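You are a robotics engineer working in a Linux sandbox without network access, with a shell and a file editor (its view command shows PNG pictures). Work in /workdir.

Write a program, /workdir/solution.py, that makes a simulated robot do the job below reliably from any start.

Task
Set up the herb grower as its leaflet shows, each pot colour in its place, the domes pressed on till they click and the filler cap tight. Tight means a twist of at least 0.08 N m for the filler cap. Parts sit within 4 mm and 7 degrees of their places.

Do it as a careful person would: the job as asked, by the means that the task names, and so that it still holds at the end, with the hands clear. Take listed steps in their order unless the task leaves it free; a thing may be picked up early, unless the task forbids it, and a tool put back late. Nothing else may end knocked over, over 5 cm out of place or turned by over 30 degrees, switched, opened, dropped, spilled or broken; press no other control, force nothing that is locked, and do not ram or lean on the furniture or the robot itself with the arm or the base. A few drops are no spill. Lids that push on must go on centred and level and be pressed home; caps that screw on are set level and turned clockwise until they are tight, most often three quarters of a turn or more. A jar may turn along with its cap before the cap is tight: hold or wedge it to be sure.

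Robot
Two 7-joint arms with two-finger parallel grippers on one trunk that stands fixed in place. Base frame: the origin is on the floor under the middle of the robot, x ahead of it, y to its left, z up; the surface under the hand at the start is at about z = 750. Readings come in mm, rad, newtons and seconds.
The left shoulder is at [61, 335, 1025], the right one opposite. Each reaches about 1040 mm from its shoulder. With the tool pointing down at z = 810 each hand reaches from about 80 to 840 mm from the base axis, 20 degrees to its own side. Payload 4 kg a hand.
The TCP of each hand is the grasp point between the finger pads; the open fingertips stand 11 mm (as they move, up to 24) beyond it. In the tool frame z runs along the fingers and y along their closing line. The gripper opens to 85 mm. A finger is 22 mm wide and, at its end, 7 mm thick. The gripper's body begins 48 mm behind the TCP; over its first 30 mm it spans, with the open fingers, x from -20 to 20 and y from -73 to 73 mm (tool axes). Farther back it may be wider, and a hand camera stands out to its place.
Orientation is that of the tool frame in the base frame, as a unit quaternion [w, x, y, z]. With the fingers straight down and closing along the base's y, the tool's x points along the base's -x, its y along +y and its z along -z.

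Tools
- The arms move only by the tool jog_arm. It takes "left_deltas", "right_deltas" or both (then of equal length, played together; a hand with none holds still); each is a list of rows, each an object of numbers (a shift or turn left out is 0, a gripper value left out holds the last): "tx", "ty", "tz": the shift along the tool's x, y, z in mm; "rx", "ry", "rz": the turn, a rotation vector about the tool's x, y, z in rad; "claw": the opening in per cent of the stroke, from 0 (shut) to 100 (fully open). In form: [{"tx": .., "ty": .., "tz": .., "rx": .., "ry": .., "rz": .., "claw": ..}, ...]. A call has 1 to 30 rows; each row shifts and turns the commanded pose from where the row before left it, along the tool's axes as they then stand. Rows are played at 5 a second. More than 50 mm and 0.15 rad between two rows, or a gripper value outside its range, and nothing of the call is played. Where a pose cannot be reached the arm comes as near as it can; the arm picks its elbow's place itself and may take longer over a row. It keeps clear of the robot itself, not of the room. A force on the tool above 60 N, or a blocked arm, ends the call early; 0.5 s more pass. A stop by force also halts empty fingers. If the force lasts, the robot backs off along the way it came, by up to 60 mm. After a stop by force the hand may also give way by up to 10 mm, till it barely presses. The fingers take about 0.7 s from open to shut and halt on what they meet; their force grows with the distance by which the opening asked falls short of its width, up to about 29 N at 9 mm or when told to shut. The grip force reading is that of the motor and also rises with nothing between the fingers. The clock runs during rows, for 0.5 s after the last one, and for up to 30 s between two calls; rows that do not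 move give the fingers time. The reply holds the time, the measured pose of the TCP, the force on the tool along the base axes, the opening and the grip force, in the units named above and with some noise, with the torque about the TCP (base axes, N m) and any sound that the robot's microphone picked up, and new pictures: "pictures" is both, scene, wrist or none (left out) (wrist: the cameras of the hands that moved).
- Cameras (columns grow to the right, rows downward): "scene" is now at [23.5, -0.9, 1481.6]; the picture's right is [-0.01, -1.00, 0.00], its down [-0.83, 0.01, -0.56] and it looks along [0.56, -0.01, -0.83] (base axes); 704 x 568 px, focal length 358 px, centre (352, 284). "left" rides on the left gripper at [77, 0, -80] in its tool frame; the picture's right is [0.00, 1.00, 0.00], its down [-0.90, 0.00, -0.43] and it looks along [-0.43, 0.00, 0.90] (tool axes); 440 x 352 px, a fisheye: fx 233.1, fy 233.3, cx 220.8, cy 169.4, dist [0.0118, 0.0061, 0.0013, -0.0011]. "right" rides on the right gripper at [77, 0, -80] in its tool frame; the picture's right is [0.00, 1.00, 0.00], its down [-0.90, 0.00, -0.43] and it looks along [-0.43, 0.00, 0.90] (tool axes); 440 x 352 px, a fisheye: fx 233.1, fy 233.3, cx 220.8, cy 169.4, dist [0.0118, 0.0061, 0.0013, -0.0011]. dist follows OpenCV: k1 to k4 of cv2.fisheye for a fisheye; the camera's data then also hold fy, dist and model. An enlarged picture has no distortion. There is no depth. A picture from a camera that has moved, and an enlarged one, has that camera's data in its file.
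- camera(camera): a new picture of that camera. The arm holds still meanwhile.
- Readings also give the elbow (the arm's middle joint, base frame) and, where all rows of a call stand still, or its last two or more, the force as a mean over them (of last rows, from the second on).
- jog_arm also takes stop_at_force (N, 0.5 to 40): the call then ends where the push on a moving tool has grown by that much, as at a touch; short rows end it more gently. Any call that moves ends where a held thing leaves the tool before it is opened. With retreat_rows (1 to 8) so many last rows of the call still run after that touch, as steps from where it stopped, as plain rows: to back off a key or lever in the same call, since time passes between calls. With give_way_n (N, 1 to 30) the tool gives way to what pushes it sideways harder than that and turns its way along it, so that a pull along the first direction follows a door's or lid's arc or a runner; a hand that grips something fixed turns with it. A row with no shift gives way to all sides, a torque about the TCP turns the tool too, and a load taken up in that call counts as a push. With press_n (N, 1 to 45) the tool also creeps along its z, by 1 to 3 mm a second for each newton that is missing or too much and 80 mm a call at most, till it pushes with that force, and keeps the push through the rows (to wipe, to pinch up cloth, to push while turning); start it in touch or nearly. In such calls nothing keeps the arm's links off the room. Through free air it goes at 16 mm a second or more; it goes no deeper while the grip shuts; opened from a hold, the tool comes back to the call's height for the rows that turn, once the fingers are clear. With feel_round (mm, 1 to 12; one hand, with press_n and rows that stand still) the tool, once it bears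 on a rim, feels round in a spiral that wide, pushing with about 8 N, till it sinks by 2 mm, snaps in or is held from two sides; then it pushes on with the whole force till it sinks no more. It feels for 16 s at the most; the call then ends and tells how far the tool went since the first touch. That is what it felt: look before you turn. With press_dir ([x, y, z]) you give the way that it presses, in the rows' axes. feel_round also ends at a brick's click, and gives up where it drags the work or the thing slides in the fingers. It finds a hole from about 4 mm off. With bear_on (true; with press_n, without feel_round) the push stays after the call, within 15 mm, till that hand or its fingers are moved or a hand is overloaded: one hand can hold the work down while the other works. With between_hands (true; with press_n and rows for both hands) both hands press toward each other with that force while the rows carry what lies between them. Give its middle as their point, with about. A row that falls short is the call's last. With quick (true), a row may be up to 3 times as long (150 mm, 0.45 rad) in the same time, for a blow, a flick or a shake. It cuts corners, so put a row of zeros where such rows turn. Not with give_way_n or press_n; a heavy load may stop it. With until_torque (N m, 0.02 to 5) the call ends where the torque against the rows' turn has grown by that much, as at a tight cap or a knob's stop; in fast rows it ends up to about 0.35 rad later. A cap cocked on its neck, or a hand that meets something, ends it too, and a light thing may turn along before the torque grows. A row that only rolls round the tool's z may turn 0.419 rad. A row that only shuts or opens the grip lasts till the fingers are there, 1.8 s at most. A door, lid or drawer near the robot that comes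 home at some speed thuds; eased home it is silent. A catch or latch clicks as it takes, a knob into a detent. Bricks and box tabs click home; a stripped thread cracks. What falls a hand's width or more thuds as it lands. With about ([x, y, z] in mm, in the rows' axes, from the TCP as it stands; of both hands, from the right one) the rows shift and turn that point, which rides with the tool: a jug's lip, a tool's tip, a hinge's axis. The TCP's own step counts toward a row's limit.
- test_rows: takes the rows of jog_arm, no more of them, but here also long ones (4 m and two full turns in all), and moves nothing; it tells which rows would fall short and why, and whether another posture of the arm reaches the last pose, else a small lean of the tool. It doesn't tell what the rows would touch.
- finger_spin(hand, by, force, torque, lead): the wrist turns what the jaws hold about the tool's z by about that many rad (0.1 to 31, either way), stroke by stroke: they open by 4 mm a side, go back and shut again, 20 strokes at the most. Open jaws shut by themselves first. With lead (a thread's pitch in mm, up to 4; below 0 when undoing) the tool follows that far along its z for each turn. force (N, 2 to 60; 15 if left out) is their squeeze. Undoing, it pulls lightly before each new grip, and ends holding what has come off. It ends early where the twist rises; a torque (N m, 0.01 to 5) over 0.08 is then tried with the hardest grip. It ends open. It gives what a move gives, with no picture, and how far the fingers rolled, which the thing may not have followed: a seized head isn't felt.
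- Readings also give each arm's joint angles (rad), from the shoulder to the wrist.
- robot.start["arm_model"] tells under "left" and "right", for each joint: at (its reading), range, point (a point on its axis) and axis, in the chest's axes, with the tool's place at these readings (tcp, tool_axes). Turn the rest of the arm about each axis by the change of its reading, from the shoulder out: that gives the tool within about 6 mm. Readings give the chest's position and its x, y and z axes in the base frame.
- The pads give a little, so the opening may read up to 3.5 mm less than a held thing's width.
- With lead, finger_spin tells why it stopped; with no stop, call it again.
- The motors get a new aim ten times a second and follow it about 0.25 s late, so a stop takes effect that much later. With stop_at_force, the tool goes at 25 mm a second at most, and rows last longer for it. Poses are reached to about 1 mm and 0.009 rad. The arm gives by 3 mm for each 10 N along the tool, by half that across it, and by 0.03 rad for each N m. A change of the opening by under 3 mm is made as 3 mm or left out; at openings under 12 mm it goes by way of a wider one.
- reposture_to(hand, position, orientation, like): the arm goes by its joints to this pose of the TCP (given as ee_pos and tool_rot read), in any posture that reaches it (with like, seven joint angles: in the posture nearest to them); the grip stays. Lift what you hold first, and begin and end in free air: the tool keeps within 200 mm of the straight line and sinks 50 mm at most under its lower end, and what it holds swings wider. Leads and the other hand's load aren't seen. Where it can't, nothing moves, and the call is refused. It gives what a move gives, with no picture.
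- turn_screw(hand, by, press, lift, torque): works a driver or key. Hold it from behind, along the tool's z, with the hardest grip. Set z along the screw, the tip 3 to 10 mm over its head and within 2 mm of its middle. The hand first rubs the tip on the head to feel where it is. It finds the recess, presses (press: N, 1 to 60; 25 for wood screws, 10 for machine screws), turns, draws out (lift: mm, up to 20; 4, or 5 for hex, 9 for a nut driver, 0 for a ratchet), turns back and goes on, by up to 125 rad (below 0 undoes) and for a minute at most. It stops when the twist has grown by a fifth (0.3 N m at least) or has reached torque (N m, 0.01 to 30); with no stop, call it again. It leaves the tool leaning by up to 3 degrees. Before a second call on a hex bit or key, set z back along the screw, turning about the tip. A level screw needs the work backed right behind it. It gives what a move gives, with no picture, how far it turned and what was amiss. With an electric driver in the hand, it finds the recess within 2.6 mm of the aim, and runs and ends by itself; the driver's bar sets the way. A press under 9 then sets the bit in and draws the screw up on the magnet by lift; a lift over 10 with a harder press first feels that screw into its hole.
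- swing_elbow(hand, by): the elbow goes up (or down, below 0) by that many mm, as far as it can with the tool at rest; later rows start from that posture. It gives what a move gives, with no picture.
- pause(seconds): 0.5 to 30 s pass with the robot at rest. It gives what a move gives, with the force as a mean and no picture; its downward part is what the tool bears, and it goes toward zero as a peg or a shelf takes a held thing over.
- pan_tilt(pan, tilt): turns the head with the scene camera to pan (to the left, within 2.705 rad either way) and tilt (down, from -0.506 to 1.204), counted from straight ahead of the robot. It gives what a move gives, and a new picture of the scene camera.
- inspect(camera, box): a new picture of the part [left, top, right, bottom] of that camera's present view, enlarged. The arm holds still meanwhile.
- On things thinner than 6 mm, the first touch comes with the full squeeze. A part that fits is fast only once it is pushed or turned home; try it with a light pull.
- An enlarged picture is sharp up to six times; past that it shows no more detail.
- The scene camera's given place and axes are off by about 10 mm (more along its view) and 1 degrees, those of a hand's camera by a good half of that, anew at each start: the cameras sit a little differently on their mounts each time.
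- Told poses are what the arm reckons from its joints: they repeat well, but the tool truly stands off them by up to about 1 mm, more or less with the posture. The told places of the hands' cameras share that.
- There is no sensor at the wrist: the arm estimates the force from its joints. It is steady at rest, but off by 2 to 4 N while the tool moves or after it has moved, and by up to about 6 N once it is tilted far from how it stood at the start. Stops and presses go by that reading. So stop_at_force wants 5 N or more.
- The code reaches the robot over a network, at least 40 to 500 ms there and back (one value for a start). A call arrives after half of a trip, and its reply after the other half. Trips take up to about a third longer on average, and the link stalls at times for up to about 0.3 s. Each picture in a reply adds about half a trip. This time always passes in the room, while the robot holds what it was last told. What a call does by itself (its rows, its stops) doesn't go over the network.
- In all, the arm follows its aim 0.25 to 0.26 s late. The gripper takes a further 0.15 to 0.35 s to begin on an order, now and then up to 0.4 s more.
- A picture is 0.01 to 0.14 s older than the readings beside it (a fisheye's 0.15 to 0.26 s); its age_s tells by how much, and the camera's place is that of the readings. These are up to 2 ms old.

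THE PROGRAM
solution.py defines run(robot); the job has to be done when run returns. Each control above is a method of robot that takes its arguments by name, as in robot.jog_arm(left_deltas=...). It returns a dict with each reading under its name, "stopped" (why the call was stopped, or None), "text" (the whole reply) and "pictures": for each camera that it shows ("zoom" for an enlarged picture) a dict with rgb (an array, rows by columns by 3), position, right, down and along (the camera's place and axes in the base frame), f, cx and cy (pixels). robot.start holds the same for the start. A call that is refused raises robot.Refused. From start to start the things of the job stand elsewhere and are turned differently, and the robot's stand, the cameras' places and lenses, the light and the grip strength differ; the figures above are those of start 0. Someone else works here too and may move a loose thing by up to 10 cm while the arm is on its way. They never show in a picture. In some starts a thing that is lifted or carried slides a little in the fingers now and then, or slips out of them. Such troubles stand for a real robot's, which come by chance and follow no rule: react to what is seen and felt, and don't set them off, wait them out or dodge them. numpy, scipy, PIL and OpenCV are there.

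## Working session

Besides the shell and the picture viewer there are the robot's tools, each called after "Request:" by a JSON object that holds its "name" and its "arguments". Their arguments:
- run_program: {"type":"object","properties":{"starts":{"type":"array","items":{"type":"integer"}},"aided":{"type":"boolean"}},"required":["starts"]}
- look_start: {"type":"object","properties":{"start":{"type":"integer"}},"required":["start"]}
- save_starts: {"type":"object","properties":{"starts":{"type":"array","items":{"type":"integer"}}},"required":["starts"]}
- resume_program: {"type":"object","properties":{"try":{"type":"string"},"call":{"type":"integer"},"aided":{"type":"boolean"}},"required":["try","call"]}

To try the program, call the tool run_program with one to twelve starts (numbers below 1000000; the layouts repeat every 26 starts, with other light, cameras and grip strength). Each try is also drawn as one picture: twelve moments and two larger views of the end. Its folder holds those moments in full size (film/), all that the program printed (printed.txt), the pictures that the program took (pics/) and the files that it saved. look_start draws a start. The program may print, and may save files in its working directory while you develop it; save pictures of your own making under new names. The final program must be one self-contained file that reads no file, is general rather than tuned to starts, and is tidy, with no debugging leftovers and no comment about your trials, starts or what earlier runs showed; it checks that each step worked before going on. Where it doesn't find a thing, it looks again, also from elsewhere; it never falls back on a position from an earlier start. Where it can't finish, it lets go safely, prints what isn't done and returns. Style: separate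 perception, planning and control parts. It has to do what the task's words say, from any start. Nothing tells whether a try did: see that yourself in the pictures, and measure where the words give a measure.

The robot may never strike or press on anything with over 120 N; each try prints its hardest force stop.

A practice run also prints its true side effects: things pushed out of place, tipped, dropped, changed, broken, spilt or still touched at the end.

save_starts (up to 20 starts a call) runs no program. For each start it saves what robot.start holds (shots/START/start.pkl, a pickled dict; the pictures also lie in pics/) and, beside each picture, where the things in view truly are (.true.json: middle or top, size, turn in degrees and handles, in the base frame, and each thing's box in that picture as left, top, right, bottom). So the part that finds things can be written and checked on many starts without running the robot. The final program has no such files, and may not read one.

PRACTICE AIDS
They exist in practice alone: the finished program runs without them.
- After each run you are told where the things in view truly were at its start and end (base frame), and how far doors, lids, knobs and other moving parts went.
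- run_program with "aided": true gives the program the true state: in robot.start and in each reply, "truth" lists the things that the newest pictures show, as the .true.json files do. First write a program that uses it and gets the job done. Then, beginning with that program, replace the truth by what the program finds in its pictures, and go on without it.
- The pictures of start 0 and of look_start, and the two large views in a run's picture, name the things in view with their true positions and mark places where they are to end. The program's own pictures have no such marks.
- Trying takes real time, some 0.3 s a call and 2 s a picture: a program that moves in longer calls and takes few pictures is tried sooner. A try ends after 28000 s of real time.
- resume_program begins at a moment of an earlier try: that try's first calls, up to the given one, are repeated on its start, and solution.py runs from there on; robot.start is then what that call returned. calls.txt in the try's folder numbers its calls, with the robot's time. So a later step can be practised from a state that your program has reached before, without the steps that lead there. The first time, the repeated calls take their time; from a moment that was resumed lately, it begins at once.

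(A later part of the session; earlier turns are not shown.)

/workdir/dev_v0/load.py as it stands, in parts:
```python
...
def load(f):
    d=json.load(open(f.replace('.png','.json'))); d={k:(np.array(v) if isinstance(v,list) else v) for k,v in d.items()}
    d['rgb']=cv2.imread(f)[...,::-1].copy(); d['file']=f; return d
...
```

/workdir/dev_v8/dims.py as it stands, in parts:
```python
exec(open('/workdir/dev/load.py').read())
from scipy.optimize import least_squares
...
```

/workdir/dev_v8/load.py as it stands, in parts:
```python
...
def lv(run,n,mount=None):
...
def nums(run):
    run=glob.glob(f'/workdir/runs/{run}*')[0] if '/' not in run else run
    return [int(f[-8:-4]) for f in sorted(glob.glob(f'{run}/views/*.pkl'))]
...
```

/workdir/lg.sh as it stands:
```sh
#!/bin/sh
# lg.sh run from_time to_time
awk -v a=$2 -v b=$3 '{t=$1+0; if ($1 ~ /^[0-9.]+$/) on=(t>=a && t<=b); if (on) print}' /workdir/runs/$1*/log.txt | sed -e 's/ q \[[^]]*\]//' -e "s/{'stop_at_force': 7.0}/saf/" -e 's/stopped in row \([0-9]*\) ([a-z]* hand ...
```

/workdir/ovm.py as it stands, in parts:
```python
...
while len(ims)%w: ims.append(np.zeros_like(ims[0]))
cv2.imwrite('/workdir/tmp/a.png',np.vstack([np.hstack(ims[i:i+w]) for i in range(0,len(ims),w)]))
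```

Request:
{"name": "run_program", "arguments": {"starts": [128,129,130,131,132,133,134,135,136,137,138,139], "aided": true}}

```text
start 128: the program ran to its end; ended at 1693 s after 869 calls; force stops 0; side effects: none; picture: runs/031_start128/film.png
truly, at the start (base frame, mm): pot deck middle [452.0, 293.0, 765.0], turned -62.0 degrees; green net pot middle [639.0, 192.0, 776.0], turned -61.0 degrees; seedling plug middle [621.0, -285.0, 777.0], turned -130.0 degrees; purple net pot middle [737.0, 491.0, 776.0], turned 103.0 degrees; seedling plug middle [425.0, 43.0, 777.0], turned -74.0 degrees; yellow net pot middle [747.0, 278.0, 776.0], turned 20.0 degrees; seedling plug middle [433.0, -81.0, 777.0], turned 22.0 degrees; yellow net pot middle [655.0, 334.0, 776.0], turned 5.0 degrees; seedling plug middle [655.0, -168.0, 777.0], turned -8.0 degrees; green net pot middle [889.0, 355.0, 776.0], turned -99.0 degrees; seedling plug middle [699.0, -274.0, 777.0], turned 3.0 degrees; level float middle [339.0, -314.0, 790.0], turned 114.0 degrees; lamp pole middle [556.0, 495.0, 756.0], turned -78.0 degrees; grow lamp middle [825.0, -318.0, 766.0], turned -84.0 degrees; grow dome middle [717.0, -33.0, 768.0], turned -54.0 degrees; grow dome middle [370.0, -412.0, 768.0], turned -140.0 degrees
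truly, at the end (base frame, mm): pot deck middle [561.0, 10.0, 827.0], turned -92.0 degrees; green net pot middle [598.0, 84.0, 810.0], turned -55.0 degrees; seedling plug middle [532.0, 51.0, 815.0], turned -89.0 degrees; purple net pot middle [595.0, 9.0, 810.0], turned 56.0 degrees; seedling plug middle [598.0, 86.0, 815.0], turned -54.0 degrees; yellow net pot middle [593.0, -65.0, 810.0], turned -46.0 degrees; seedling plug middle [594.0, -64.0, 815.0], turned 13.0 degrees; yellow net pot middle [531.0, 51.0, 810.0], turned -43.0 degrees; seedling plug middle [596.0, 11.0, 815.0], turned 14.0 degrees; green net pot middle [528.0, -28.0, 810.0], turned 162.0 degrees; seedling plug middle [529.0, -29.0, 815.0], turned 60.0 degrees; level float middle [520.0, 107.0, 815.0], turned 158.0 degrees; lamp pole middle [644.0, 7.0, 875.0], turned 88.0 degrees; grow lamp middle [592.0, 9.0, 956.0], turned -92.0 degrees; grow dome middle [531.0, 51.0, 847.0], turned -60.0 degrees; grow dome middle [528.0, -28.0, 847.0], turned 130.0 degrees
128 The green pot is not where it was.
220 Looking again: the yellow pot left the fingers.
750 Looking again: the dome left the fingers.
985 Starting this step anew: no grasp on a dome is free.
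1277 Putting the dome back: the dome does not go in.
1599 Looking again: the lamp pole left the fingers.
1693 The herb grower is set up.

start 129: the program ran to its end; ended at 1478 s after 730 calls; force stops 0; side effects: none; picture: runs/031_start129/film.png
truly, at the start (base frame, mm): pot deck middle [508.0, 294.0, 765.0], turned -179.0 degrees; green net pot middle [667.0, 460.0, 776.0], turned -70.0 degrees; seedling plug middle [695.0, 62.0, 777.0], turned 42.0 degrees; purple net pot middle [895.0, 262.0, 776.0], turned 31.0 degrees; seedling plug middle [413.0, -96.0, 777.0], turned 173.0 degrees; yellow net pot middle [801.0, 221.0, 776.0], turned -61.0 degrees; seedling plug middle [414.0, -237.0, 777.0], turned 178.0 degrees; yellow net pot middle [694.0, 175.0, 776.0], turned -59.0 degrees; seedling plug middle [532.0, -205.0, 777.0], turned 115.0 degrees; green net pot middle [724.0, -35.0, 776.0], turned -129.0 degrees; seedling plug middle [363.0, -157.0, 777.0], turned -24.0 degrees; level float middle [528.0, -301.0, 795.0], turned -179.0 degrees; lamp pole middle [462.0, 433.0, 756.0], turned -105.0 degrees; grow lamp middle [694.0, -305.0, 766.0], turned -90.0 degrees; grow dome middle [588.0, -305.0, 768.0], turned -153.0 degrees; grow dome middle [836.0, -355.0, 768.0], turned -161.0 degrees
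truly, at the end (base frame, mm): pot deck middle [566.0, -40.0, 827.0], turned -90.0 degrees; green net pot middle [534.0, -81.0, 810.0], turned -129.0 degrees; seedling plug middle [685.0, 6.0, 761.0], turned 33.0 degrees; purple net pot middle [600.0, -41.0, 810.0], turned 7.0 degrees; seedling plug middle [600.0, 36.0, 815.0], turned 173.0 degrees; yellow net pot middle [534.0, 0.0, 810.0], turned -106.0 degrees; seedling plug middle [601.0, -115.0, 815.0], turned 176.0 degrees; yellow net pot middle [599.0, -116.0, 810.0], turned -88.0 degrees; seedling plug middle [600.0, -39.0, 815.0], turned 107.0 degrees; green net pot middle [599.0, 35.0, 810.0], turned -98.0 degrees; seedling plug middle [534.0, 1.0, 815.0], turned -5.0 degrees; level float middle [528.0, -301.0, 795.0], turned -179.0 degrees; lamp pole middle [462.0, 433.0, 756.0], turned -105.0 degrees; grow lamp middle [694.0, -305.0, 766.0], turned -90.0 degrees; grow dome middle [588.0, -305.0, 768.0], turned -153.0 degrees; grow dome middle [836.0, -355.0, 768.0], turned -161.0 degrees
119 Looking again: the pot deck left the fingers.
330 Looking again: the plug left the fingers.
539 Trying another way: the left arm does not reach [ 691.    8. 1014.].
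594 Trying another way: the right arm does not reach [ 690.    8. 1014.].
654 Trying another way: the left arm does not reach [ 691.    8. 1014.].
714 Trying another way: the right arm does not reach [ 690.    8. 1014.].
776 Trying another way: the left arm does not reach [ 691.    8. 1014.].
836 Trying another way: the right arm does not reach [ 691.    8. 1014.].
900 Trying another way: the left arm does not reach [ 691.    8. 1014.].
961 Trying another way: the right arm does not reach [ 690.    8. 1014.].
961 Starting this step anew: no plug could be picked up.
1200 Trying another way: the left arm does not reach [ 691.    8. 1014.].
1263 Starting this step anew: no grasp on a plug is free.
1404 Trying another way: the left arm does not reach [ 691.    8. 1014.].
1468 Giving up: no grasp on a plug is free.
1478 Not in place: plug, dome, dome, dome, dome, dome, filler cap, level float, lamp pole, lamp.

start 130: the program ran to its end; ended at 1169 s after 702 calls; force stops 0; side effects: none; picture: runs/031_start130/film.png
truly, at the start (base frame, mm): pot deck middle [415.0, 255.0, 765.0], turned -14.0 degrees; green net pot middle [599.0, 135.0, 776.0], turned -18.0 degrees; seedling plug middle [547.0, -246.0, 777.0], turned 148.0 degrees; purple net pot middle [682.0, 129.0, 776.0], turned -7.0 degrees; seedling plug middle [403.0, -474.0, 777.0], turned -170.0 degrees; yellow net pot middle [854.0, 264.0, 776.0], turned -109.0 degrees; seedling plug middle [592.0, -415.0, 777.0], turned 96.0 degrees; yellow net pot middle [585.0, 464.0, 776.0], turned -14.0 degrees; seedling plug middle [449.0, -86.0, 777.0], turned 153.0 degrees; green net pot middle [869.0, 353.0, 776.0], turned 63.0 degrees; seedling plug middle [378.0, -119.0, 777.0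], turned 121.0 degrees; level float middle [822.0, -299.0, 790.0], turned 27.0 degrees; lamp pole middle [582.0, 403.0, 756.0], turned -88.0 degrees; grow lamp middle [642.0, -292.0, 766.0], turned -90.0 degrees; grow dome middle [715.0, -57.0, 768.0], turned -101.0 degrees; grow dome middle [437.0, -24.0, 768.0], turned -133.0 degrees
truly, at the end (base frame, mm): pot deck middle [564.0, -40.0, 827.0], turned -90.0 degrees; green net pot middle [598.0, 36.0, 810.0], turned -105.0 degrees; seedling plug middle [599.0, -38.0, 815.0], turned 170.0 degrees; purple net pot middle [598.0, -39.0, 810.0], turned -22.0 degrees; seedling plug middle [532.0, -77.0, 815.0], turned -136.0 degrees; yellow net pot middle [599.0, -114.0, 810.0], turned -169.0 degrees; seedling plug middle [534.0, 2.0, 815.0], turned 153.0 degrees; yellow net pot middle [533.0, 1.0, 810.0], turned -71.0 degrees; seedling plug middle [597.0, 37.0, 815.0], turned 147.0 degrees; green net pot middle [532.0, -79.0, 810.0], turned -29.0 degrees; seedling plug middle [599.0, -114.0, 815.0], turned 98.0 degrees; level float middle [521.0, 57.0, 815.0], turned 132.0 degrees; lamp pole middle [698.0, 106.0, 760.0], turned -157.0 degrees; grow lamp middle [642.0, -292.0, 766.0], turned -90.0 degrees; grow dome middle [598.0, 36.0, 847.0], turned -88.0 degrees; grow dome middle [598.0, -39.0, 847.0], turned -103.0 degrees
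138 Looking again: the green pot left the fingers.
660 Looking again: the filler cap left the fingers.
880 Looking again: the lamp pole left the fingers.
918 Starting this step anew: no grasp on a lamp pole is free.
1045 Starting this step anew: no grasp on a lamp pole is free.
1161 Giving up: no grasp on a lamp pole is free.
1169 Not in place: lamp pole, lamp.

start 131: the program ran to its end; ended at 1713 s after 881 calls; force stops 0; side effects: none; picture: runs/031_start131/film.png
truly, at the start (base frame, mm): pot deck middle [599.0, 314.0, 765.0], turned 163.0 degrees; green net pot middle [484.0, 540.0, 776.0], turned -9.0 degrees; seedling plug middle [864.0, -311.0, 777.0], turned 150.0 degrees; purple net pot middle [859.0, 391.0, 776.0], turned -7.0 degrees; seedling plug middle [567.0, -482.0, 777.0], turned -92.0 degrees; yellow net pot middle [716.0, -23.0, 776.0], turned -56.0 degrees; seedling plug middle [614.0, -432.0, 777.0], turned -132.0 degrees; yellow net pot middle [820.0, 314.0, 776.0], turned -109.0 degrees; seedling plug middle [507.0, -387.0, 782.0], turned 159.0 degrees; green net pot middle [709.0, 55.0, 776.0], turned -76.0 degrees; seedling plug middle [347.0, -479.0, 777.0], turned -39.0 degrees; level float middle [570.0, -356.0, 790.0], turned 19.0 degrees; lamp pole middle [557.0, 475.0, 756.0], turned -88.0 degrees; grow lamp middle [683.0, -242.0, 766.0], turned -91.0 degrees; grow dome middle [707.0, 136.0, 768.0], turned -172.0 degrees; grow dome middle [790.0, -289.0, 768.0], turned -174.0 degrees
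truly, at the end (base frame, mm): pot deck middle [565.0, 11.0, 827.0], turned -91.0 degrees; green net pot middle [534.0, -28.0, 810.0], turned -104.0 degrees; seedling plug middle [599.0, 88.0, 815.0], turned -140.0 degrees; purple net pot middle [599.0, 12.0, 810.0], turned -42.0 degrees; seedling plug middle [532.0, 54.0, 815.0], turned 65.0 degrees; yellow net pot middle [598.0, -63.0, 810.0], turned -55.0 degrees; seedling plug middle [598.0, -63.0, 815.0], turned 12.0 degrees; yellow net pot middle [533.0, 53.0, 810.0], turned -166.0 degrees; seedling plug middle [599.0, 13.0, 815.0], turned -167.0 degrees; green net pot middle [600.0, 87.0, 810.0], turned -50.0 degrees; seedling plug middle [533.0, -29.0, 815.0], turned 26.0 degrees; level float middle [522.0, 109.0, 815.0], turned 78.0 degrees; lamp pole middle [650.0, 9.0, 875.0], turned 89.0 degrees; grow lamp middle [337.0, -21.0, 763.0], turned -80.0 degrees; grow dome middle [600.0, 87.0, 847.0], turned -169.0 degrees; grow dome middle [598.0, -63.0, 847.0], turned -146.0 degrees
439 Looking again: the plug left the fingers.
478 The plug is not where it was.
902 Looking again: the filler cap left the fingers.
1310 Looking again: the lamp left the fingers.
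1460 Starting this step anew: no grasp on a lamp is free.
1590 Starting this step anew: no grasp on a lamp is free.
1705 Giving up: no lamp is in sight.
1713 Not in place: lamp.

start 132: the program ran to its end; ended at 1051 s after 596 calls; force stops 0; side effects: none; picture: runs/031_start132/film.png
truly, at the start (base frame, mm): pot deck middle [410.0, 188.0, 765.0], turned -94.0 degrees; green net pot middle [882.0, 347.0, 776.0], turned -122.0 degrees; seedling plug middle [395.0, -414.0, 777.0], turned 109.0 degrees; purple net pot middle [543.0, 178.0, 776.0], turned 162.0 degrees; seedling plug middle [659.0, -457.0, 777.0], turned -155.0 degrees; yellow net pot middle [725.0, -115.0, 776.0], turned 160.0 degrees; seedling plug middle [862.0, -359.0, 777.0], turned -136.0 degrees; yellow net pot middle [682.0, 185.0, 776.0], turned -46.0 degrees; seedling plug middle [350.0, -500.0, 777.0], turned -35.0 degrees; green net pot middle [757.0, 316.0, 776.0], turned 119.0 degrees; seedling plug middle [699.0, -206.0, 777.0], turned -94.0 degrees; level float middle [581.0, -397.0, 790.0], turned -45.0 degrees; lamp pole middle [505.0, 374.0, 756.0], turned -106.0 degrees; grow lamp middle [690.0, -331.0, 766.0], turned -92.0 degrees; grow dome middle [375.0, -61.0, 768.0], turned -67.0 degrees; grow dome middle [358.0, -194.0, 768.0], turned 180.0 degrees
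truly, at the end (base frame, mm): pot deck middle [570.0, -91.0, 827.0], turned -94.0 degrees; green net pot middle [536.0, -128.0, 810.0], turned -130.0 degrees; seedling plug middle [599.0, -168.0, 815.0], turned 142.0 degrees; purple net pot middle [604.0, -93.0, 810.0], turned 158.0 degrees; seedling plug middle [606.0, -93.0, 815.0], turned -123.0 degrees; yellow net pot middle [599.0, -167.0, 810.0], turned 156.0 degrees; seedling plug middle [541.0, -47.0, 815.0], turned -97.0 degrees; yellow net pot middle [541.0, -49.0, 810.0], turned -78.0 degrees; seedling plug middle [536.0, -127.0, 815.0], turned 17.0 degrees; green net pot middle [610.0, -18.0, 810.0], turned 82.0 degrees; seedling plug middle [610.0, -17.0, 815.0], turned -84.0 degrees; level float middle [533.0, 8.0, 815.0], turned 12.0 degrees; lamp pole middle [654.0, -96.0, 875.0], turned 86.0 degrees; grow lamp middle [602.0, -93.0, 956.0], turned -94.0 degrees; grow dome middle [610.0, -18.0, 847.0], turned -92.0 degrees; grow dome middle [599.0, -167.0, 847.0], turned 162.0 degrees
118 Looking again: the pot deck left the fingers.
340 Looking again: the green pot left the fingers.
730 Looking again: the dome left the fingers.
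1051 The herb grower is set up.

start 133: the program ran to its end; ended at 1077 s after 639 calls; force stops 0; side effects: none; picture: runs/031_start133/film.png
truly, at the start (base frame, mm): pot deck middle [411.0, 230.0, 765.0], turned -163.0 degrees; green net pot middle [672.0, 195.0, 776.0], turned 30.0 degrees; seedling plug middle [431.0, -94.0, 777.0], turned -137.0 degrees; purple net pot middle [856.0, 189.0, 776.0], turned -1.0 degrees; seedling plug middle [563.0, -535.0, 777.0], turned 68.0 degrees; yellow net pot middle [728.0, 113.0, 776.0], turned -8.0 degrees; seedling plug middle [414.0, -294.0, 777.0], turned -72.0 degrees; yellow net pot middle [701.0, 423.0, 776.0], turned -79.0 degrees; seedling plug middle [359.0, -138.0, 777.0], turned 89.0 degrees; green net pot middle [849.0, 305.0, 776.0], turned -123.0 degrees; seedling plug middle [783.0, -479.0, 777.0], turned -80.0 degrees; level float middle [567.0, -301.0, 790.0], turned -76.0 degrees; lamp pole middle [500.0, 455.0, 756.0], turned -71.0 degrees; grow lamp middle [697.0, -337.0, 766.0], turned -89.0 degrees; grow dome middle [723.0, -27.0, 768.0], turned 148.0 degrees; grow dome middle [407.0, -349.0, 768.0], turned -98.0 degrees
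truly, at the end (base frame, mm): pot deck middle [565.0, -40.0, 827.0], turned -90.0 degrees; green net pot middle [600.0, 36.0, 810.0], turned 15.0 degrees; seedling plug middle [600.0, 37.0, 815.0], turned -127.0 degrees; purple net pot middle [599.0, -40.0, 810.0], turned 32.0 degrees; seedling plug middle [534.0, 0.0, 815.0], turned -66.0 degrees; yellow net pot middle [599.0, -114.0, 810.0], turned -41.0 degrees; seedling plug middle [600.0, -114.0, 815.0], turned -67.0 degrees; yellow net pot middle [533.0, 0.0, 810.0], turned -124.0 degrees; seedling plug middle [599.0, -40.0, 815.0], turned 87.0 degrees; green net pot middle [532.0, -80.0, 810.0], turned 164.0 degrees; seedling plug middle [532.0, -81.0, 815.0], turned -94.0 degrees; level float middle [567.0, -301.0, 790.0], turned -76.0 degrees; lamp pole middle [500.0, 455.0, 756.0], turned -71.0 degrees; grow lamp middle [697.0, -337.0, 766.0], turned -89.0 degrees; grow dome middle [600.0, 36.0, 847.0], turned 154.0 degrees; grow dome middle [364.0, -97.0, 768.0], turned -48.0 degrees
396 Looking again: the plug left the fingers.
654 Looking again: the dome left the fingers.
724 Starting this step anew: no grasp on a dome is free.
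853 Starting this step anew: no grasp on a dome is free.
1071 Giving up: no grasp on a dome is free.
1077 Not in place: dome, filler cap, level float, lamp pole, lamp.

start 134: the program ran to its end; ended at 1150 s after 670 calls; force stops 0; side effects: none; picture: runs/031_start134/film.png
truly, at the start (base frame, mm): pot deck middle [456.0, 227.0, 765.0], turned 163.0 degrees; green net pot middle [565.0, 435.0, 776.0], turned -87.0 degrees; seedling plug middle [831.0, -477.0, 777.0], turned -72.0 degrees; purple net pot middle [881.0, 241.0, 776.0], turned -69.0 degrees; seedling plug middle [416.0, -532.0, 777.0], turned 174.0 degrees; yellow net pot middle [708.0, -130.0, 776.0], turned 154.0 degrees; seedling plug middle [426.0, -47.0, 777.0], turned 11.0 degrees; yellow net pot middle [722.0, 316.0, 776.0], turned 72.0 degrees; seedling plug middle [364.0, -254.0, 777.0], turned 63.0 degrees; green net pot middle [717.0, 138.0, 776.0], turned 11.0 degrees; seedling plug middle [437.0, -168.0, 777.0], turned -136.0 degrees; level float middle [464.0, -613.0, 790.0], turned -39.0 degrees; lamp pole middle [565.0, 362.0, 756.0], turned -89.0 degrees; grow lamp middle [694.0, -355.0, 766.0], turned -90.0 degrees; grow dome middle [645.0, -547.0, 768.0], turned -72.0 degrees; grow dome middle [572.0, -363.0, 768.0], turned 164.0 degrees
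truly, at the end (base frame, mm): pot deck middle [565.0, -91.0, 827.0], turned -91.0 degrees; green net pot middle [533.0, -130.0, 810.0], turned -164.0 degrees; seedling plug middle [599.0, -168.0, 815.0], turned -43.0 degrees; purple net pot middle [600.0, -91.0, 810.0], turned -82.0 degrees; seedling plug middle [535.0, -49.0, 815.0], turned -120.0 degrees; yellow net pot middle [598.0, -166.0, 810.0], turned 120.0 degrees; seedling plug middle [531.0, -130.0, 815.0], turned 3.0 degrees; yellow net pot middle [534.0, -50.0, 810.0], turned 25.0 degrees; seedling plug middle [600.0, -90.0, 815.0], turned 58.0 degrees; green net pot middle [600.0, -16.0, 810.0], turned -115.0 degrees; seedling plug middle [601.0, -16.0, 815.0], turned -138.0 degrees; level float middle [522.0, 6.0, 815.0], turned 35.0 degrees; lamp pole middle [649.0, -93.0, 875.0], turned 89.0 degrees; grow lamp middle [597.0, -91.0, 956.0], turned -91.0 degrees; grow dome middle [534.0, -50.0, 847.0], turned -15.0 degrees; grow dome middle [600.0, -16.0, 847.0], turned -166.0 degrees
115 Looking again: the pot deck left the fingers.
211 Looking again: the green pot left the fingers.
809 Looking again: the filler cap left the fingers.
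1150 The herb grower is set up.

start 135: the program ran to its end; ended at 1588 s after 908 calls; force stops 0; side effects: none; picture: runs/031_start135/film.png
truly, at the start (base frame, mm): pot deck middle [506.0, 158.0, 765.0], turned 177.0 degrees; green net pot middle [840.0, 189.0, 776.0], turned 92.0 degrees; seedling plug middle [441.0, -94.0, 777.0], turned 54.0 degrees; purple net pot middle [670.0, 322.0, 776.0], turned 87.0 degrees; seedling plug middle [582.0, -307.0, 777.0], turned 29.0 degrees; yellow net pot middle [790.0, 303.0, 776.0], turned 31.0 degrees; seedling plug middle [359.0, -525.0, 777.0], turned -156.0 degrees; yellow net pot middle [686.0, 86.0, 776.0], turned 128.0 degrees; seedling plug middle [620.0, -539.0, 777.0], turned -118.0 degrees; green net pot middle [740.0, 6.0, 776.0], turned -11.0 degrees; seedling plug middle [484.0, -415.0, 782.0], turned -96.0 degrees; level float middle [846.0, -546.0, 790.0], turned 168.0 degrees; lamp pole middle [517.0, 396.0, 756.0], turned -68.0 degrees; grow lamp middle [685.0, -337.0, 766.0], turned -94.0 degrees; grow dome middle [905.0, -364.0, 768.0], turned 49.0 degrees; grow dome middle [719.0, -111.0, 768.0], turned -126.0 degrees
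truly, at the end (base frame, mm): pot deck middle [562.0, -90.0, 827.0], turned -91.0 degrees; green net pot middle [529.0, -128.0, 810.0], turned 47.0 degrees; seedling plug middle [598.0, -14.0, 815.0], turned 57.0 degrees; purple net pot middle [597.0, -90.0, 810.0], turned 71.0 degrees; seedling plug middle [597.0, -89.0, 815.0], turned 39.0 degrees; yellow net pot middle [531.0, -49.0, 810.0], turned -16.0 degrees; seedling plug middle [528.0, -128.0, 815.0], turned -87.0 degrees; yellow net pot middle [594.0, -165.0, 810.0], turned 127.0 degrees; seedling plug middle [531.0, -49.0, 815.0], turned -81.0 degrees; green net pot middle [598.0, -15.0, 810.0], turned -16.0 degrees; seedling plug middle [594.0, -164.0, 815.0], turned -73.0 degrees; level float middle [520.0, 8.0, 815.0], turned 151.0 degrees; lamp pole middle [646.0, -92.0, 875.0], turned -91.0 degrees; grow lamp middle [593.0, -90.0, 956.0], turned -91.0 degrees; grow dome middle [594.0, -165.0, 847.0], turned 93.0 degrees; grow dome middle [598.0, -15.0, 847.0], turned -120.0 degrees
140 Looking again: the green pot left the fingers.
530 Looking again: the dome left the fingers.
910 Putting the dome back: the dome does not go in.
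1110 Putting the dome back: the dome does not go in.
1458 Looking again: the lamp pole left the fingers.
1588 The herb grower is set up.

start 136: the program ran to its end; ended at 1167 s after 737 calls; force stops 0; side effects: none; picture: runs/031_start136/film.png
truly, at the start (base frame, mm): pot deck middle [498.0, 254.0, 765.0], turned -85.0 degrees; green net pot middle [745.0, 478.0, 776.0], turned -29.0 degrees; seedling plug middle [444.0, -90.0, 777.0], turned -131.0 degrees; purple net pot middle [368.0, 415.0, 776.0], turned 84.0 degrees; seedling plug middle [352.0, -139.0, 777.0], turned -4.0 degrees; yellow net pot middle [709.0, -120.0, 776.0], turned 169.0 degrees; seedling plug middle [329.0, -207.0, 777.0], turned -72.0 degrees; yellow net pot middle [647.0, 478.0, 776.0], turned 81.0 degrees; seedling plug middle [340.0, -366.0, 777.0], turned -11.0 degrees; green net pot middle [717.0, 59.0, 776.0], turned 55.0 degrees; seedling plug middle [576.0, -489.0, 777.0], turned 176.0 degrees; level float middle [385.0, -442.0, 790.0], turned 138.0 degrees; lamp pole middle [521.0, 414.0, 756.0], turned -87.0 degrees; grow lamp middle [737.0, -435.0, 766.0], turned -78.0 degrees; grow dome middle [440.0, -13.0, 768.0], turned 169.0 degrees; grow dome middle [407.0, -315.0, 768.0], turned 71.0 degrees
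truly, at the end (base frame, mm): pot deck middle [565.0, -39.0, 827.0], turned -90.0 degrees; green net pot middle [532.0, -78.0, 810.0], turned -105.0 degrees; seedling plug middle [598.0, 36.0, 815.0], turned -130.0 degrees; purple net pot middle [598.0, -38.0, 810.0], turned -48.0 degrees; seedling plug middle [598.0, -37.0, 815.0], turned -14.0 degrees; yellow net pot middle [599.0, -114.0, 810.0], turned 170.0 degrees; seedling plug middle [601.0, -113.0, 815.0], turned -76.0 degrees; yellow net pot middle [533.0, 2.0, 810.0], turned 15.0 degrees; seedling plug middle [534.0, 3.0, 815.0], turned -93.0 degrees; green net pot middle [600.0, 35.0, 810.0], turned 58.0 degrees; seedling plug middle [533.0, -77.0, 815.0], turned -142.0 degrees; level float middle [520.0, 56.0, 815.0], turned -167.0 degrees; lamp pole middle [601.0, 182.0, 760.0], turned -62.0 degrees; grow lamp middle [737.0, -435.0, 766.0], turned -78.0 degrees; grow dome middle [600.0, 35.0, 847.0], turned 154.0 degrees; grow dome middle [533.0, 2.0, 847.0], turned 101.0 degrees
362 Looking again: the plug left the fingers.
789 Looking again: the level float left the fingers.
916 Looking again: the lamp pole left the fingers.
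955 Starting this step anew: no grasp on a lamp pole is free.
1065 Starting this step anew: no grasp on a lamp pole is free.
1155 Giving up: no lamp pole is in sight.
1166 Not in place: lamp pole, lamp.

start 137: the program ran to its end; ended at 1191 s after 699 calls; force stops 0; side effects: none; picture: runs/031_start137/film.png
truly, at the start (base frame, mm): pot deck middle [441.0, 307.0, 765.0], turned 86.0 degrees; green net pot middle [820.0, 530.0, 776.0], turned -41.0 degrees; seedling plug middle [558.0, -184.0, 777.0], turned 22.0 degrees; purple net pot middle [712.0, 176.0, 776.0], turned 27.0 degrees; seedling plug middle [577.0, -400.0, 777.0], turned 151.0 degrees; yellow net pot middle [699.0, 317.0, 776.0], turned -161.0 degrees; seedling plug middle [600.0, -233.0, 777.0], turned 17.0 degrees; yellow net pot middle [622.0, 506.0, 776.0], turned 97.0 degrees; seedling plug middle [374.0, -365.0, 777.0], turned -180.0 degrees; green net pot middle [736.0, 11.0, 776.0], turned -78.0 degrees; seedling plug middle [426.0, -195.0, 777.0], turned 125.0 degrees; level float middle [334.0, -187.0, 790.0], turned -21.0 degrees; lamp pole middle [690.0, 446.0, 756.0], turned -88.0 degrees; grow lamp middle [701.0, -257.0, 766.0], turned -93.0 degrees; grow dome middle [721.0, -88.0, 768.0], turned -105.0 degrees; grow dome middle [434.0, -69.0, 768.0], turned 168.0 degrees
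truly, at the end (base frame, mm): pot deck middle [567.0, 9.0, 827.0], turned -92.0 degrees; green net pot middle [533.0, -29.0, 810.0], turned -134.0 degrees; seedling plug middle [604.0, 84.0, 815.0], turned -48.0 degrees; purple net pot middle [601.0, 9.0, 810.0], turned 53.0 degrees; seedling plug middle [534.0, -29.0, 815.0], turned -166.0 degrees; yellow net pot middle [536.0, 50.0, 810.0], turned 163.0 degrees; seedling plug middle [601.0, 10.0, 815.0], turned 32.0 degrees; yellow net pot middle [599.0, -66.0, 810.0], turned 51.0 degrees; seedling plug middle [537.0, 48.0, 815.0], turned -134.0 degrees; green net pot middle [603.0, 84.0, 810.0], turned -76.0 degrees; seedling plug middle [600.0, -67.0, 815.0], turned 119.0 degrees; level float middle [526.0, 106.0, 815.0], turned -162.0 degrees; lamp pole middle [651.0, 7.0, 875.0], turned -92.0 degrees; grow lamp middle [598.0, 9.0, 956.0], turned -92.0 degrees; grow dome middle [603.0, 84.0, 847.0], turned -101.0 degrees; grow dome middle [601.0, 9.0, 847.0], turned 166.0 degrees
297 Looking again: the plug left the fingers.
442 The plug is not where it was.
958 Looking again: the level float left the fingers.
1079 Looking again: the lamp pole left the fingers.
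1191 The herb grower is set up.

start 138: the program ran to its end; ended at 1550 s after 857 calls; force stops 0; side effects: none; picture: runs/031_start138/film.png
truly, at the start (base frame, mm): pot deck middle [466.0, 291.0, 765.0], turned -159.0 degrees; green net pot middle [653.0, 452.0, 776.0], turned 60.0 degrees; seedling plug middle [417.0, -23.0, 777.0], turned 88.0 degrees; purple net pot middle [749.0, 490.0, 776.0], turned 1.0 degrees; seedling plug middle [870.0, -335.0, 777.0], turned -161.0 degrees; yellow net pot middle [844.0, 291.0, 776.0], turned 7.0 degrees; seedling plug middle [349.0, -47.0, 777.0], turned -172.0 degrees; yellow net pot middle [503.0, 513.0, 776.0], turned 85.0 degrees; seedling plug middle [714.0, -63.0, 777.0], turned -88.0 degrees; green net pot middle [669.0, 233.0, 776.0], turned 40.0 degrees; seedling plug middle [399.0, -414.0, 777.0], turned -106.0 degrees; level float middle [328.0, -178.0, 790.0], turned -124.0 degrees; lamp pole middle [491.0, 448.0, 756.0], turned -84.0 degrees; grow lamp middle [682.0, -224.0, 766.0], turned -87.0 degrees; grow dome middle [575.0, -157.0, 768.0], turned -90.0 degrees; grow dome middle [386.0, -238.0, 768.0], turned 154.0 degrees
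truly, at the end (base frame, mm): pot deck middle [565.0, 10.0, 827.0], turned -90.0 degrees; green net pot middle [532.0, -29.0, 810.0], turned -20.0 degrees; seedling plug middle [600.0, 11.0, 815.0], turned 101.0 degrees; purple net pot middle [599.0, 10.0, 810.0], turned -29.0 degrees; seedling plug middle [532.0, -30.0, 815.0], turned -89.0 degrees; yellow net pot middle [599.0, -64.0, 810.0], turned 12.0 degrees; seedling plug middle [598.0, -64.0, 815.0], turned 165.0 degrees; yellow net pot middle [533.0, 50.0, 810.0], turned 23.0 degrees; seedling plug middle [598.0, 86.0, 815.0], turned -72.0 degrees; green net pot middle [599.0, 85.0, 810.0], turned 23.0 degrees; seedling plug middle [532.0, 50.0, 815.0], turned -51.0 degrees; level float middle [522.0, 105.0, 815.0], turned -94.0 degrees; lamp pole middle [649.0, 9.0, 875.0], turned -90.0 degrees; grow lamp middle [597.0, 10.0, 956.0], turned -90.0 degrees; grow dome middle [599.0, 85.0, 847.0], turned -106.0 degrees; grow dome middle [599.0, -64.0, 847.0], turned 152.0 degrees
197 Looking again: the yellow pot left the fingers.
663 Looking again: the dome left the fingers.
1124 Putting the dome back: the dome does not go in.
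1472 Looking again: the lamp left the fingers.
1550 The herb grower is set up.

start 139: the program ran to its end; ended at 1180 s after 661 calls; force stops 0; side effects: none; picture: runs/031_start139/film.png
truly, at the start (base frame, mm): pot deck middle [600.0, 161.0, 765.0], turned -90.0 degrees; green net pot middle [839.0, 191.0, 776.0], turned -17.0 degrees; seedling plug middle [387.0, -496.0, 777.0], turned -77.0 degrees; purple net pot middle [757.0, 215.0, 776.0], turned -126.0 degrees; seedling plug middle [669.0, -506.0, 777.0], turned 179.0 degrees; yellow net pot middle [707.0, -140.0, 776.0], turned -151.0 degrees; seedling plug middle [448.0, -516.0, 761.0], turned 107.0 degrees; yellow net pot middle [722.0, 330.0, 776.0], turned -102.0 degrees; seedling plug middle [357.0, -415.0, 777.0], turned 78.0 degrees; green net pot middle [397.0, 123.0, 776.0], turned 168.0 degrees; seedling plug middle [339.0, -489.0, 777.0], turned 17.0 degrees; level float middle [387.0, -223.0, 790.0], turned 83.0 degrees; lamp pole middle [539.0, 312.0, 756.0], turned -91.0 degrees; grow lamp middle [705.0, -369.0, 766.0], turned -88.0 degrees; grow dome middle [417.0, -98.0, 768.0], turned 130.0 degrees; grow dome middle [330.0, -327.0, 768.0], turned 128.0 degrees
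truly, at the end (base frame, mm): pot deck middle [564.0, -140.0, 827.0], turned -90.0 degrees; green net pot middle [533.0, -179.0, 810.0], turned -78.0 degrees; seedling plug middle [532.0, -98.0, 815.0], turned -22.0 degrees; purple net pot middle [597.0, -140.0, 810.0], turned -137.0 degrees; seedling plug middle [598.0, -139.0, 815.0], turned -154.0 degrees; yellow net pot middle [533.0, -99.0, 810.0], turned 173.0 degrees; seedling plug middle [599.0, -215.0, 815.0], turned -152.0 degrees; yellow net pot middle [598.0, -214.0, 810.0], turned -143.0 degrees; seedling plug middle [600.0, -64.0, 815.0], turned 103.0 degrees; green net pot middle [599.0, -64.0, 810.0], turned 140.0 degrees; seedling plug middle [532.0, -180.0, 815.0], turned 65.0 degrees; level float middle [520.0, -44.0, 815.0], turned 98.0 degrees; lamp pole middle [710.0, -211.0, 756.0], turned -159.0 degrees; grow lamp middle [729.0, -139.0, 774.0], turned -84.0 degrees; grow dome middle [599.0, -64.0, 847.0], turned 119.0 degrees; grow dome middle [533.0, -99.0, 847.0], turned 151.0 degrees
254 The yellow pot is not where it was.
490 Looking again: the plug left the fingers.
794 Looking again: the dome left the fingers.
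1102 Looking again: the lamp pole left the fingers.
1180 The herb grower is set up.
```

```bash
cd /workdir; ./lg.sh 031_start139 1095 1185 190 | grep -v "^ [a-z]"
```

```text
1100.3 #615 l 27 [ 631.2 -137.6 1046.6] yaw -180 tilt -35 F [0.7, 2.9, 1.0] g 31.9 {'heard': 'thud'} 
1101.6 #616 l 1 [ 631.1 -137.6 1046.6] yaw -180 tilt -35 F [0.9, 2.8, 1.0] g 0.0 
1101.6 >> Looking again: the lamp pole left the fingers.
1102.8 #617 l 3 [ 631.4 -137.8 1087. ] yaw -180 tilt -35 F [-1.6, 1.6, 1.8] g 0.0 
1107.6 #619 l 19 [ 649.1 -42.6 1066.9] yaw -90 tilt 55 F [-1.1, 2.3, -0.2] g 85.2 
1107.6 fit 620 pot deck q 0.94 moved [-0. 0.4 -0. ] [ 0. 0. -0.] true-err [ 0.4 -0.7 -0.1] tilt 0 yaw -90.0
1107.6 fit 620 lamp pole q 0.66 moved [ 1.2 -0.2 -0.3] [-0.3 0.8 0.1] 
1107.6 fit 620 lamp pole q 0.66 moved [ 1.2 0.2 -0. ] [-0.1 0.7 0. ] 
1107.6 >> The lamp pole is in place.
1107.6 == state 620 before lamp 20
1107.6 plan lamp [ 704.5 -371.6 765.9] 2.7s cost 1.5 side -1 pick [ 672.4 -403.1 771.4] yaw 93 tilt 0 gap 81 drop 0.0 -> STOP [ 630. -387.3 771.4] yaw -0 tilt -0
1115.3 #622 l 18 [ 419.2 519.7 1079.4] yaw -0 tilt 10 F [-0.9, 1.4, 0.9] g 85.2 
1119.9 #624 r 19 [ 680.7 -331.6 943.4] yaw 120 tilt -0 F [-0.9, -1.7, -0.2] g 85.2 
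1119.9 notice [625] 0.6s lamp [ 703.9 -369.5 765.9] 0.96; dome [ 821. -314.5 768.5] 0.63
1119.9 plan lamp [ 703.9 -369.5 765.9] 2.5s cost 1.5 side -1 pick [ 671.7 -400.8 771.4] yaw 92 tilt 0 gap 81 drop 0.0 -> STOP [ 630. -387.3 771.4] yaw -0 tilt -0
1125.4 #627 r 7 [ 671.7 -400.6 815.7] yaw 92 tilt 0 F [-0.7, -0.8, -0.1] g 81.1 
1125.4 fit 628 lamp q 0.73 moved [ 0.3 0.1 -0. ] [-0. 0. 0.2] true-err [-0.9 -0.4 -0.1] tilt 0 yaw -88.0
1128.8 #629 r 12 {'stop_at_force': 7} [ 671.9 -400.7 770.2] yaw 92 tilt -0 F [0.2, -1.5, 1.7] g 81.1 
1130.7 #630 r 1 [ 672. -401.3 771.1] yaw 92 tilt -0 F [0.9, 0.3, 1.5] g 55.9 
1134.8 #632 r 16 [ 630.2 -386.7 786. ] yaw -0 tilt -0 F [0.0, -0.7, -0.3] g 55.9 
1137.5 #633 r 10 {'stop_at_force': 7} [ 628.9 -388. 771.4] yaw 0 tilt 0 F [-0.1, 0.0, 1.3] g 55.9 TOUCH10 
1138.7 #634 r 1 [ 628.8 -387.8 771.2] yaw 0 tilt 0 F [-0.3, -0.3, 0.7] g 66.0 
1140.0 #635 r 3 [ 628.9 -387.7 810.8] yaw 0 tilt 0 F [0.1, -1.6, 0.4] g 66.0 
1140.0 plan lamp [ 659.4 -421.3 766. ] 0.2s cost 2.9 side -1 pick [ 659.4 -469.5 782.2] yaw -90 tilt 10 gap 54 drop 0.0 -> seat [ 649.1 -140.3 971.8] yaw 0 tilt 9
1144.2 #637 r 16 [ 658.1 -435.4 948.8] yaw -90 tilt 10 F [-0.6, -1.6, -1.3] g 85.2 
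1144.2 notice [638] 0.4s lamp [ 658.7 -422.1 766. ] 0.92
1144.2 plan lamp [ 658.7 -422.1 766. ] 0.2s cost 2.9 side -1 pick [ 658.7 -470.4 782.2] yaw -90 tilt 10 gap 54 drop 0.0 -> seat [ 649.1 -140.3 971.8] yaw 0 tilt 9
1146.8 #640 r 5 [ 658.2 -470.6 821. ] yaw -90 tilt 10 F [0.1, -2.8, 0.0] g 54.0 
1146.8 fit 641 lamp q 0.93 moved [ 0.3 0.7 -0. ] [-0. 0. 0.2] true-err [-1. -1.5 -0. ] tilt 0 yaw -180.0
1149.8 #642 r 10 {'stop_at_force': 7} [ 659.2 -470. 783.3] yaw -90 tilt 10 F [-1.6, -3.2, 0.6] g 54.0 
1151.7 #643 r 1 [ 659.3 -470.1 783.2] yaw -90 tilt 10 F [-1.3, -3.0, 0.7] g 28.8 
1158.5 #645 r 30 [ 634.8 -140.4 1026.6] yaw -0 tilt 9 F [0.4, -2.8, -2.2] g 28.8 
1159.4 #646 r 1 [ 634.9 -140.5 1026.4] yaw -0 tilt 9 F [0.5, -2.9, -2.3] g 28.8 
1159.4 fit 647 lamp q 0.79 moved [-0.1 -0.2 -0. ] [ 0. -0. 0.1] true-err [ 0.1 -0.4 -0.1] tilt 1 yaw -90.0
1159.4 fit 647 lamp q 0.79 moved [-0.2 -0.1 0. ] [ 0. -0. 0.] true-err [-0.1 -0.4 -0.5] tilt 1 yaw -90.0
1159.4 fit 647 lamp pole q 0.39 moved [ 0.5 0.1 -0. ] [-0. 0. 0.] 
1159.4 fit 647 lamp pole q 0.39 moved [ 0.1 0. -0.1] [-0. 0. 0.] 
1159.4 fit 647 pot deck q 1.00 moved [-0.5 -0.2 -0. ] [-0. 0. -0.2] true-err [-0.1 -0.9 -0.1] tilt 0 yaw -90.0
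1161.4 #648 r 4 [ 649.6 -140.1 1007.3] yaw 0 tilt 10 F [-0.1, -1.5, -1.2] g 28.8 
1163.2 #649 r 6 {'stop_at_force': 7} [ 650.2 -140.5 997.5] yaw -0 tilt 10 F [0.0, -2.2, -1.2] g 28.8 
1165.5 #650 r 8 {'stop_at_force': 7} [ 648.7 -139.6 967.4] yaw -0 tilt 10 F [1.2, -0.8, -0.5] g 28.8 
1167.1 #651 r 5 {'press_n': 10} [ 649.1 -140.2 947.7] yaw -0 tilt 10 F [1.5, -0.6, -0.1] g 28.8 
1168.4 #652 r 1 [ 649.1 -140.2 947.9] yaw -0 tilt 10 F [1.9, -0.9, 0.5] g 39.6 {'heard': 'thud'} 
1169.6 #653 r 3 [ 648.9 -140. 993. ] yaw -0 tilt 10 F [0.0, -0.1, 0.2] g 39.6 
1171.5 #655 r 5 [ 601.6 -140.6 1098.2] yaw -0 tilt 9 F [0.8, -1.2, -0.3] g 85.2 
1171.5 fit 656 pot deck q 1.00 moved [-0.2 -0.3 -0. ] [-0. 0. -0.1] true-err [ 0.2 -1. -0.1] tilt 0 yaw -90.0
1171.5 fit 656 lamp q 0.45 moved [-1.7 1.5 -2.8] [ 0.9 -2.4 0.6] 
1175.9 #658 r 16 [ 600.2 -224.7 1067.3] yaw 90 tilt 50 F [2.6, 2.6, 1.6] g 85.2 
1175.9 fit 659 pot deck q 0.98 moved [-0.7 0. -0. ] [-0. 0. 0.1] true-err [-0.5 -0.9 -0.1] tilt 0 yaw -90.0
1175.9 fit 659 lamp q 0.31 moved [-0.9 1.5 -1.6] [ 0.9 -3.1 0.4] 
1175.9 >> The lamp is in place.
1180.4 #661 r 16 [ 419.8 -519.4 1080.7] yaw -0 tilt 10 F [1.3, -1.0, -0.5] g 85.2 
1180.4 >> The herb grower is set up.
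```

```bash
cd /workdir && python3 ovm.py 031_start139 620 647 656; cp tmp/a.png tmp/a1.png; cat > raw.py <<'E'
import sys
exec(open('/workdir/dev/load.py').read())
# raw.py run:n ... : montage of raw views
ims=[]
for a in sys.argv[1:]:
    run,n=a.split(':'); N=nums(run); n=min(N,key=lambda k:abs(k-int(n))); v=lv(run,n); im=cv2.resize(v.raw[...,::-1],(480,480)); cv2.putText(im,run[-3:]+' %d'%n,(4,16),0,.6,(0,0,255),2); ims.append(im)
while len(ims)%3: ims.append(ims[0]*0)
cv2.imwrite('/workdir/tmp/a.png',np.vstack([np.hstack(ims[i:i+3]) for i in range(0,len(ims),3)]))
E
grep -h "FORCED\|study" runs/031_start13[0136]/log.txt | cut -c1-190 | awk '/FORCED/{c=0} {if (c++<3) print}'; grep -h "lamp pole q\| lamp q" runs/025_*/log.txt | awk '{print $2,$4,$5,$6,$7}' | sort | head -0
```

```text
 133.5 FORCED DROP of green pot at [ 34. 115. 152.]
 161.9     study [91, 94, 97] 3.4s green pot [618.6 165.6 768.7] -> [618.  165.9 768.7] tilt 77 bottom 750.0 0.75 true-err [-0.   0.9  0.7] tilt 78 yaw 24.0
 523.7     study [334, 337, 340] 3.8s dome [ 711.1 -158.5  768.5] -> [ 711.5 -158.9  768.5] tilt 0 bottom 750.0 0.86 
 655.6 FORCED DROP of filler cap at [  72. -294.   72.]
 676.2     study [434, 437, 440] 4.6s filler cap [ 651.2 -338.7  757. ] -> [ 651.9 -338.8  761.5] tilt 21 bottom 749.6 0.85 
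 873.2 FORCED DROP of lamp pole at [ 61. 135. 282.]
 902.8     study [531, 534, 537] 3.6s lamp pole [631.7  61.8 790. ] -> None
 917.8     study [540, 543, 546] 4.8s lamp pole [797.1 102.7 756. ] -> [694.1 103.9 761.8] tilt 90 bottom 750.0 0.61 true-err [-3.9 -2.1  1.8] tilt 90 yaw -157.0
 432.0 FORCED DROP of plug at [  37. -116.  167.]
 468.4     study [247, 250, 253] 2.8s plug [ 631.  -138.2  761.2] -> [ 630.  -138.4  761.2] tilt 87 bottom 750.0 0.68 true-err [0.  0.6 0.2] tilt 87 yaw -70.0
 500.0     study [259, 262, 265] 3.1s plug [ 630.1 -138.1  761.2] -> [ 630.1 -138.3  761.2] tilt 87 bottom 750.0 0.72 true-err [0.1 0.7 0.2] tilt 87 yaw -70.0
 894.9 FORCED DROP of filler cap at [ -34. -114.  134.]
1034.8     study [532, 535, 538] 4.9s filler cap [ 535.2 -132.   757. ] -> [ 534.9 -133.2  759.6] tilt 10 bottom 750.2 0.90 
1301.3 FORCED DROP of lamp at [  7.  -1. 218.]
1335.1     study [653, 656, 659] 5.1s lamp [525.3  11.5 790. ] -> None
1353.2     study [662, 665, 668] 5.0s lamp [525.3  11.5 790. ] -> None
 390.0 FORCED DROP of plug at [  46. -172.  133.]
 415.2     study [259, 262, 265] 3.1s plug [ 589.6 -196.8  761.2] -> [ 589.8 -196.9  761.2] tilt 87 bottom 750.0 0.71 true-err [-0.2  0.1  0.2] tilt 87 yaw -108.0
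 455.5     study [279, 282, 285] 3.3s plug [ 414.9 -203.5  761.2] -> [ 414.8 -203.4  761.2] tilt 87 bottom 750.0 0.82 true-err [-0.2  0.6  0.2] tilt 87 yaw -171.0
 648.2 FORCED DROP of dome at [-71. -72. 145.]
 723.7     study [445, 448, 451] 3.3s dome [ 822.6 -206.7  768.5] -> None
 824.9     study [495, 498, 501] 2.3s dome [889.8  20.4 768.5] -> None
 355.2 FORCED DROP of plug at [-52.   3. 174.]
 386.6     study [257, 260, 263] 3.2s plug [420.3 -53.3 761.2] -> [419.7 -54.3 761.2] tilt 87 bottom 750.0 0.84 true-err [-0.3 -1.3  0.2] tilt 87 yaw -28.0
 534.2     study [352, 355, 358] 3.8s dome [ 565.5 -203.   768.5] -> [ 565.3 -203.2  768.5] tilt 0 bottom 750.0 0.91 
 781.8 FORCED DROP of level float at [-61.  33. 216.]
 828.5     study [507, 510, 513] 5.0s level float [494.3 -23.4 864.1] -> [495.9 -26.4 864.1] tilt 0 bottom 824.1 0.90 true-err [-0.1 -0.4 -0.9] tilt 0 yaw -171.0
 848.4     study [518, 521, 524] 5.0s level float [496.  -25.1 864.1] -> [496.4 -26.  864.1] tilt 0 bottom 824.1 0.89 true-err [ 0.4  0.  -0.9] tilt 0 yaw -171.0
 910.0 FORCED DROP of lamp pole at [ 24. 177. 270.]
 938.1     study [577, 580, 583] 4.0s lamp pole [592.4  97.4 790. ] -> None
 955.4     study [586, 589, 592] 5.3s lamp pole [600.3 189.8 756. ] -> None
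```

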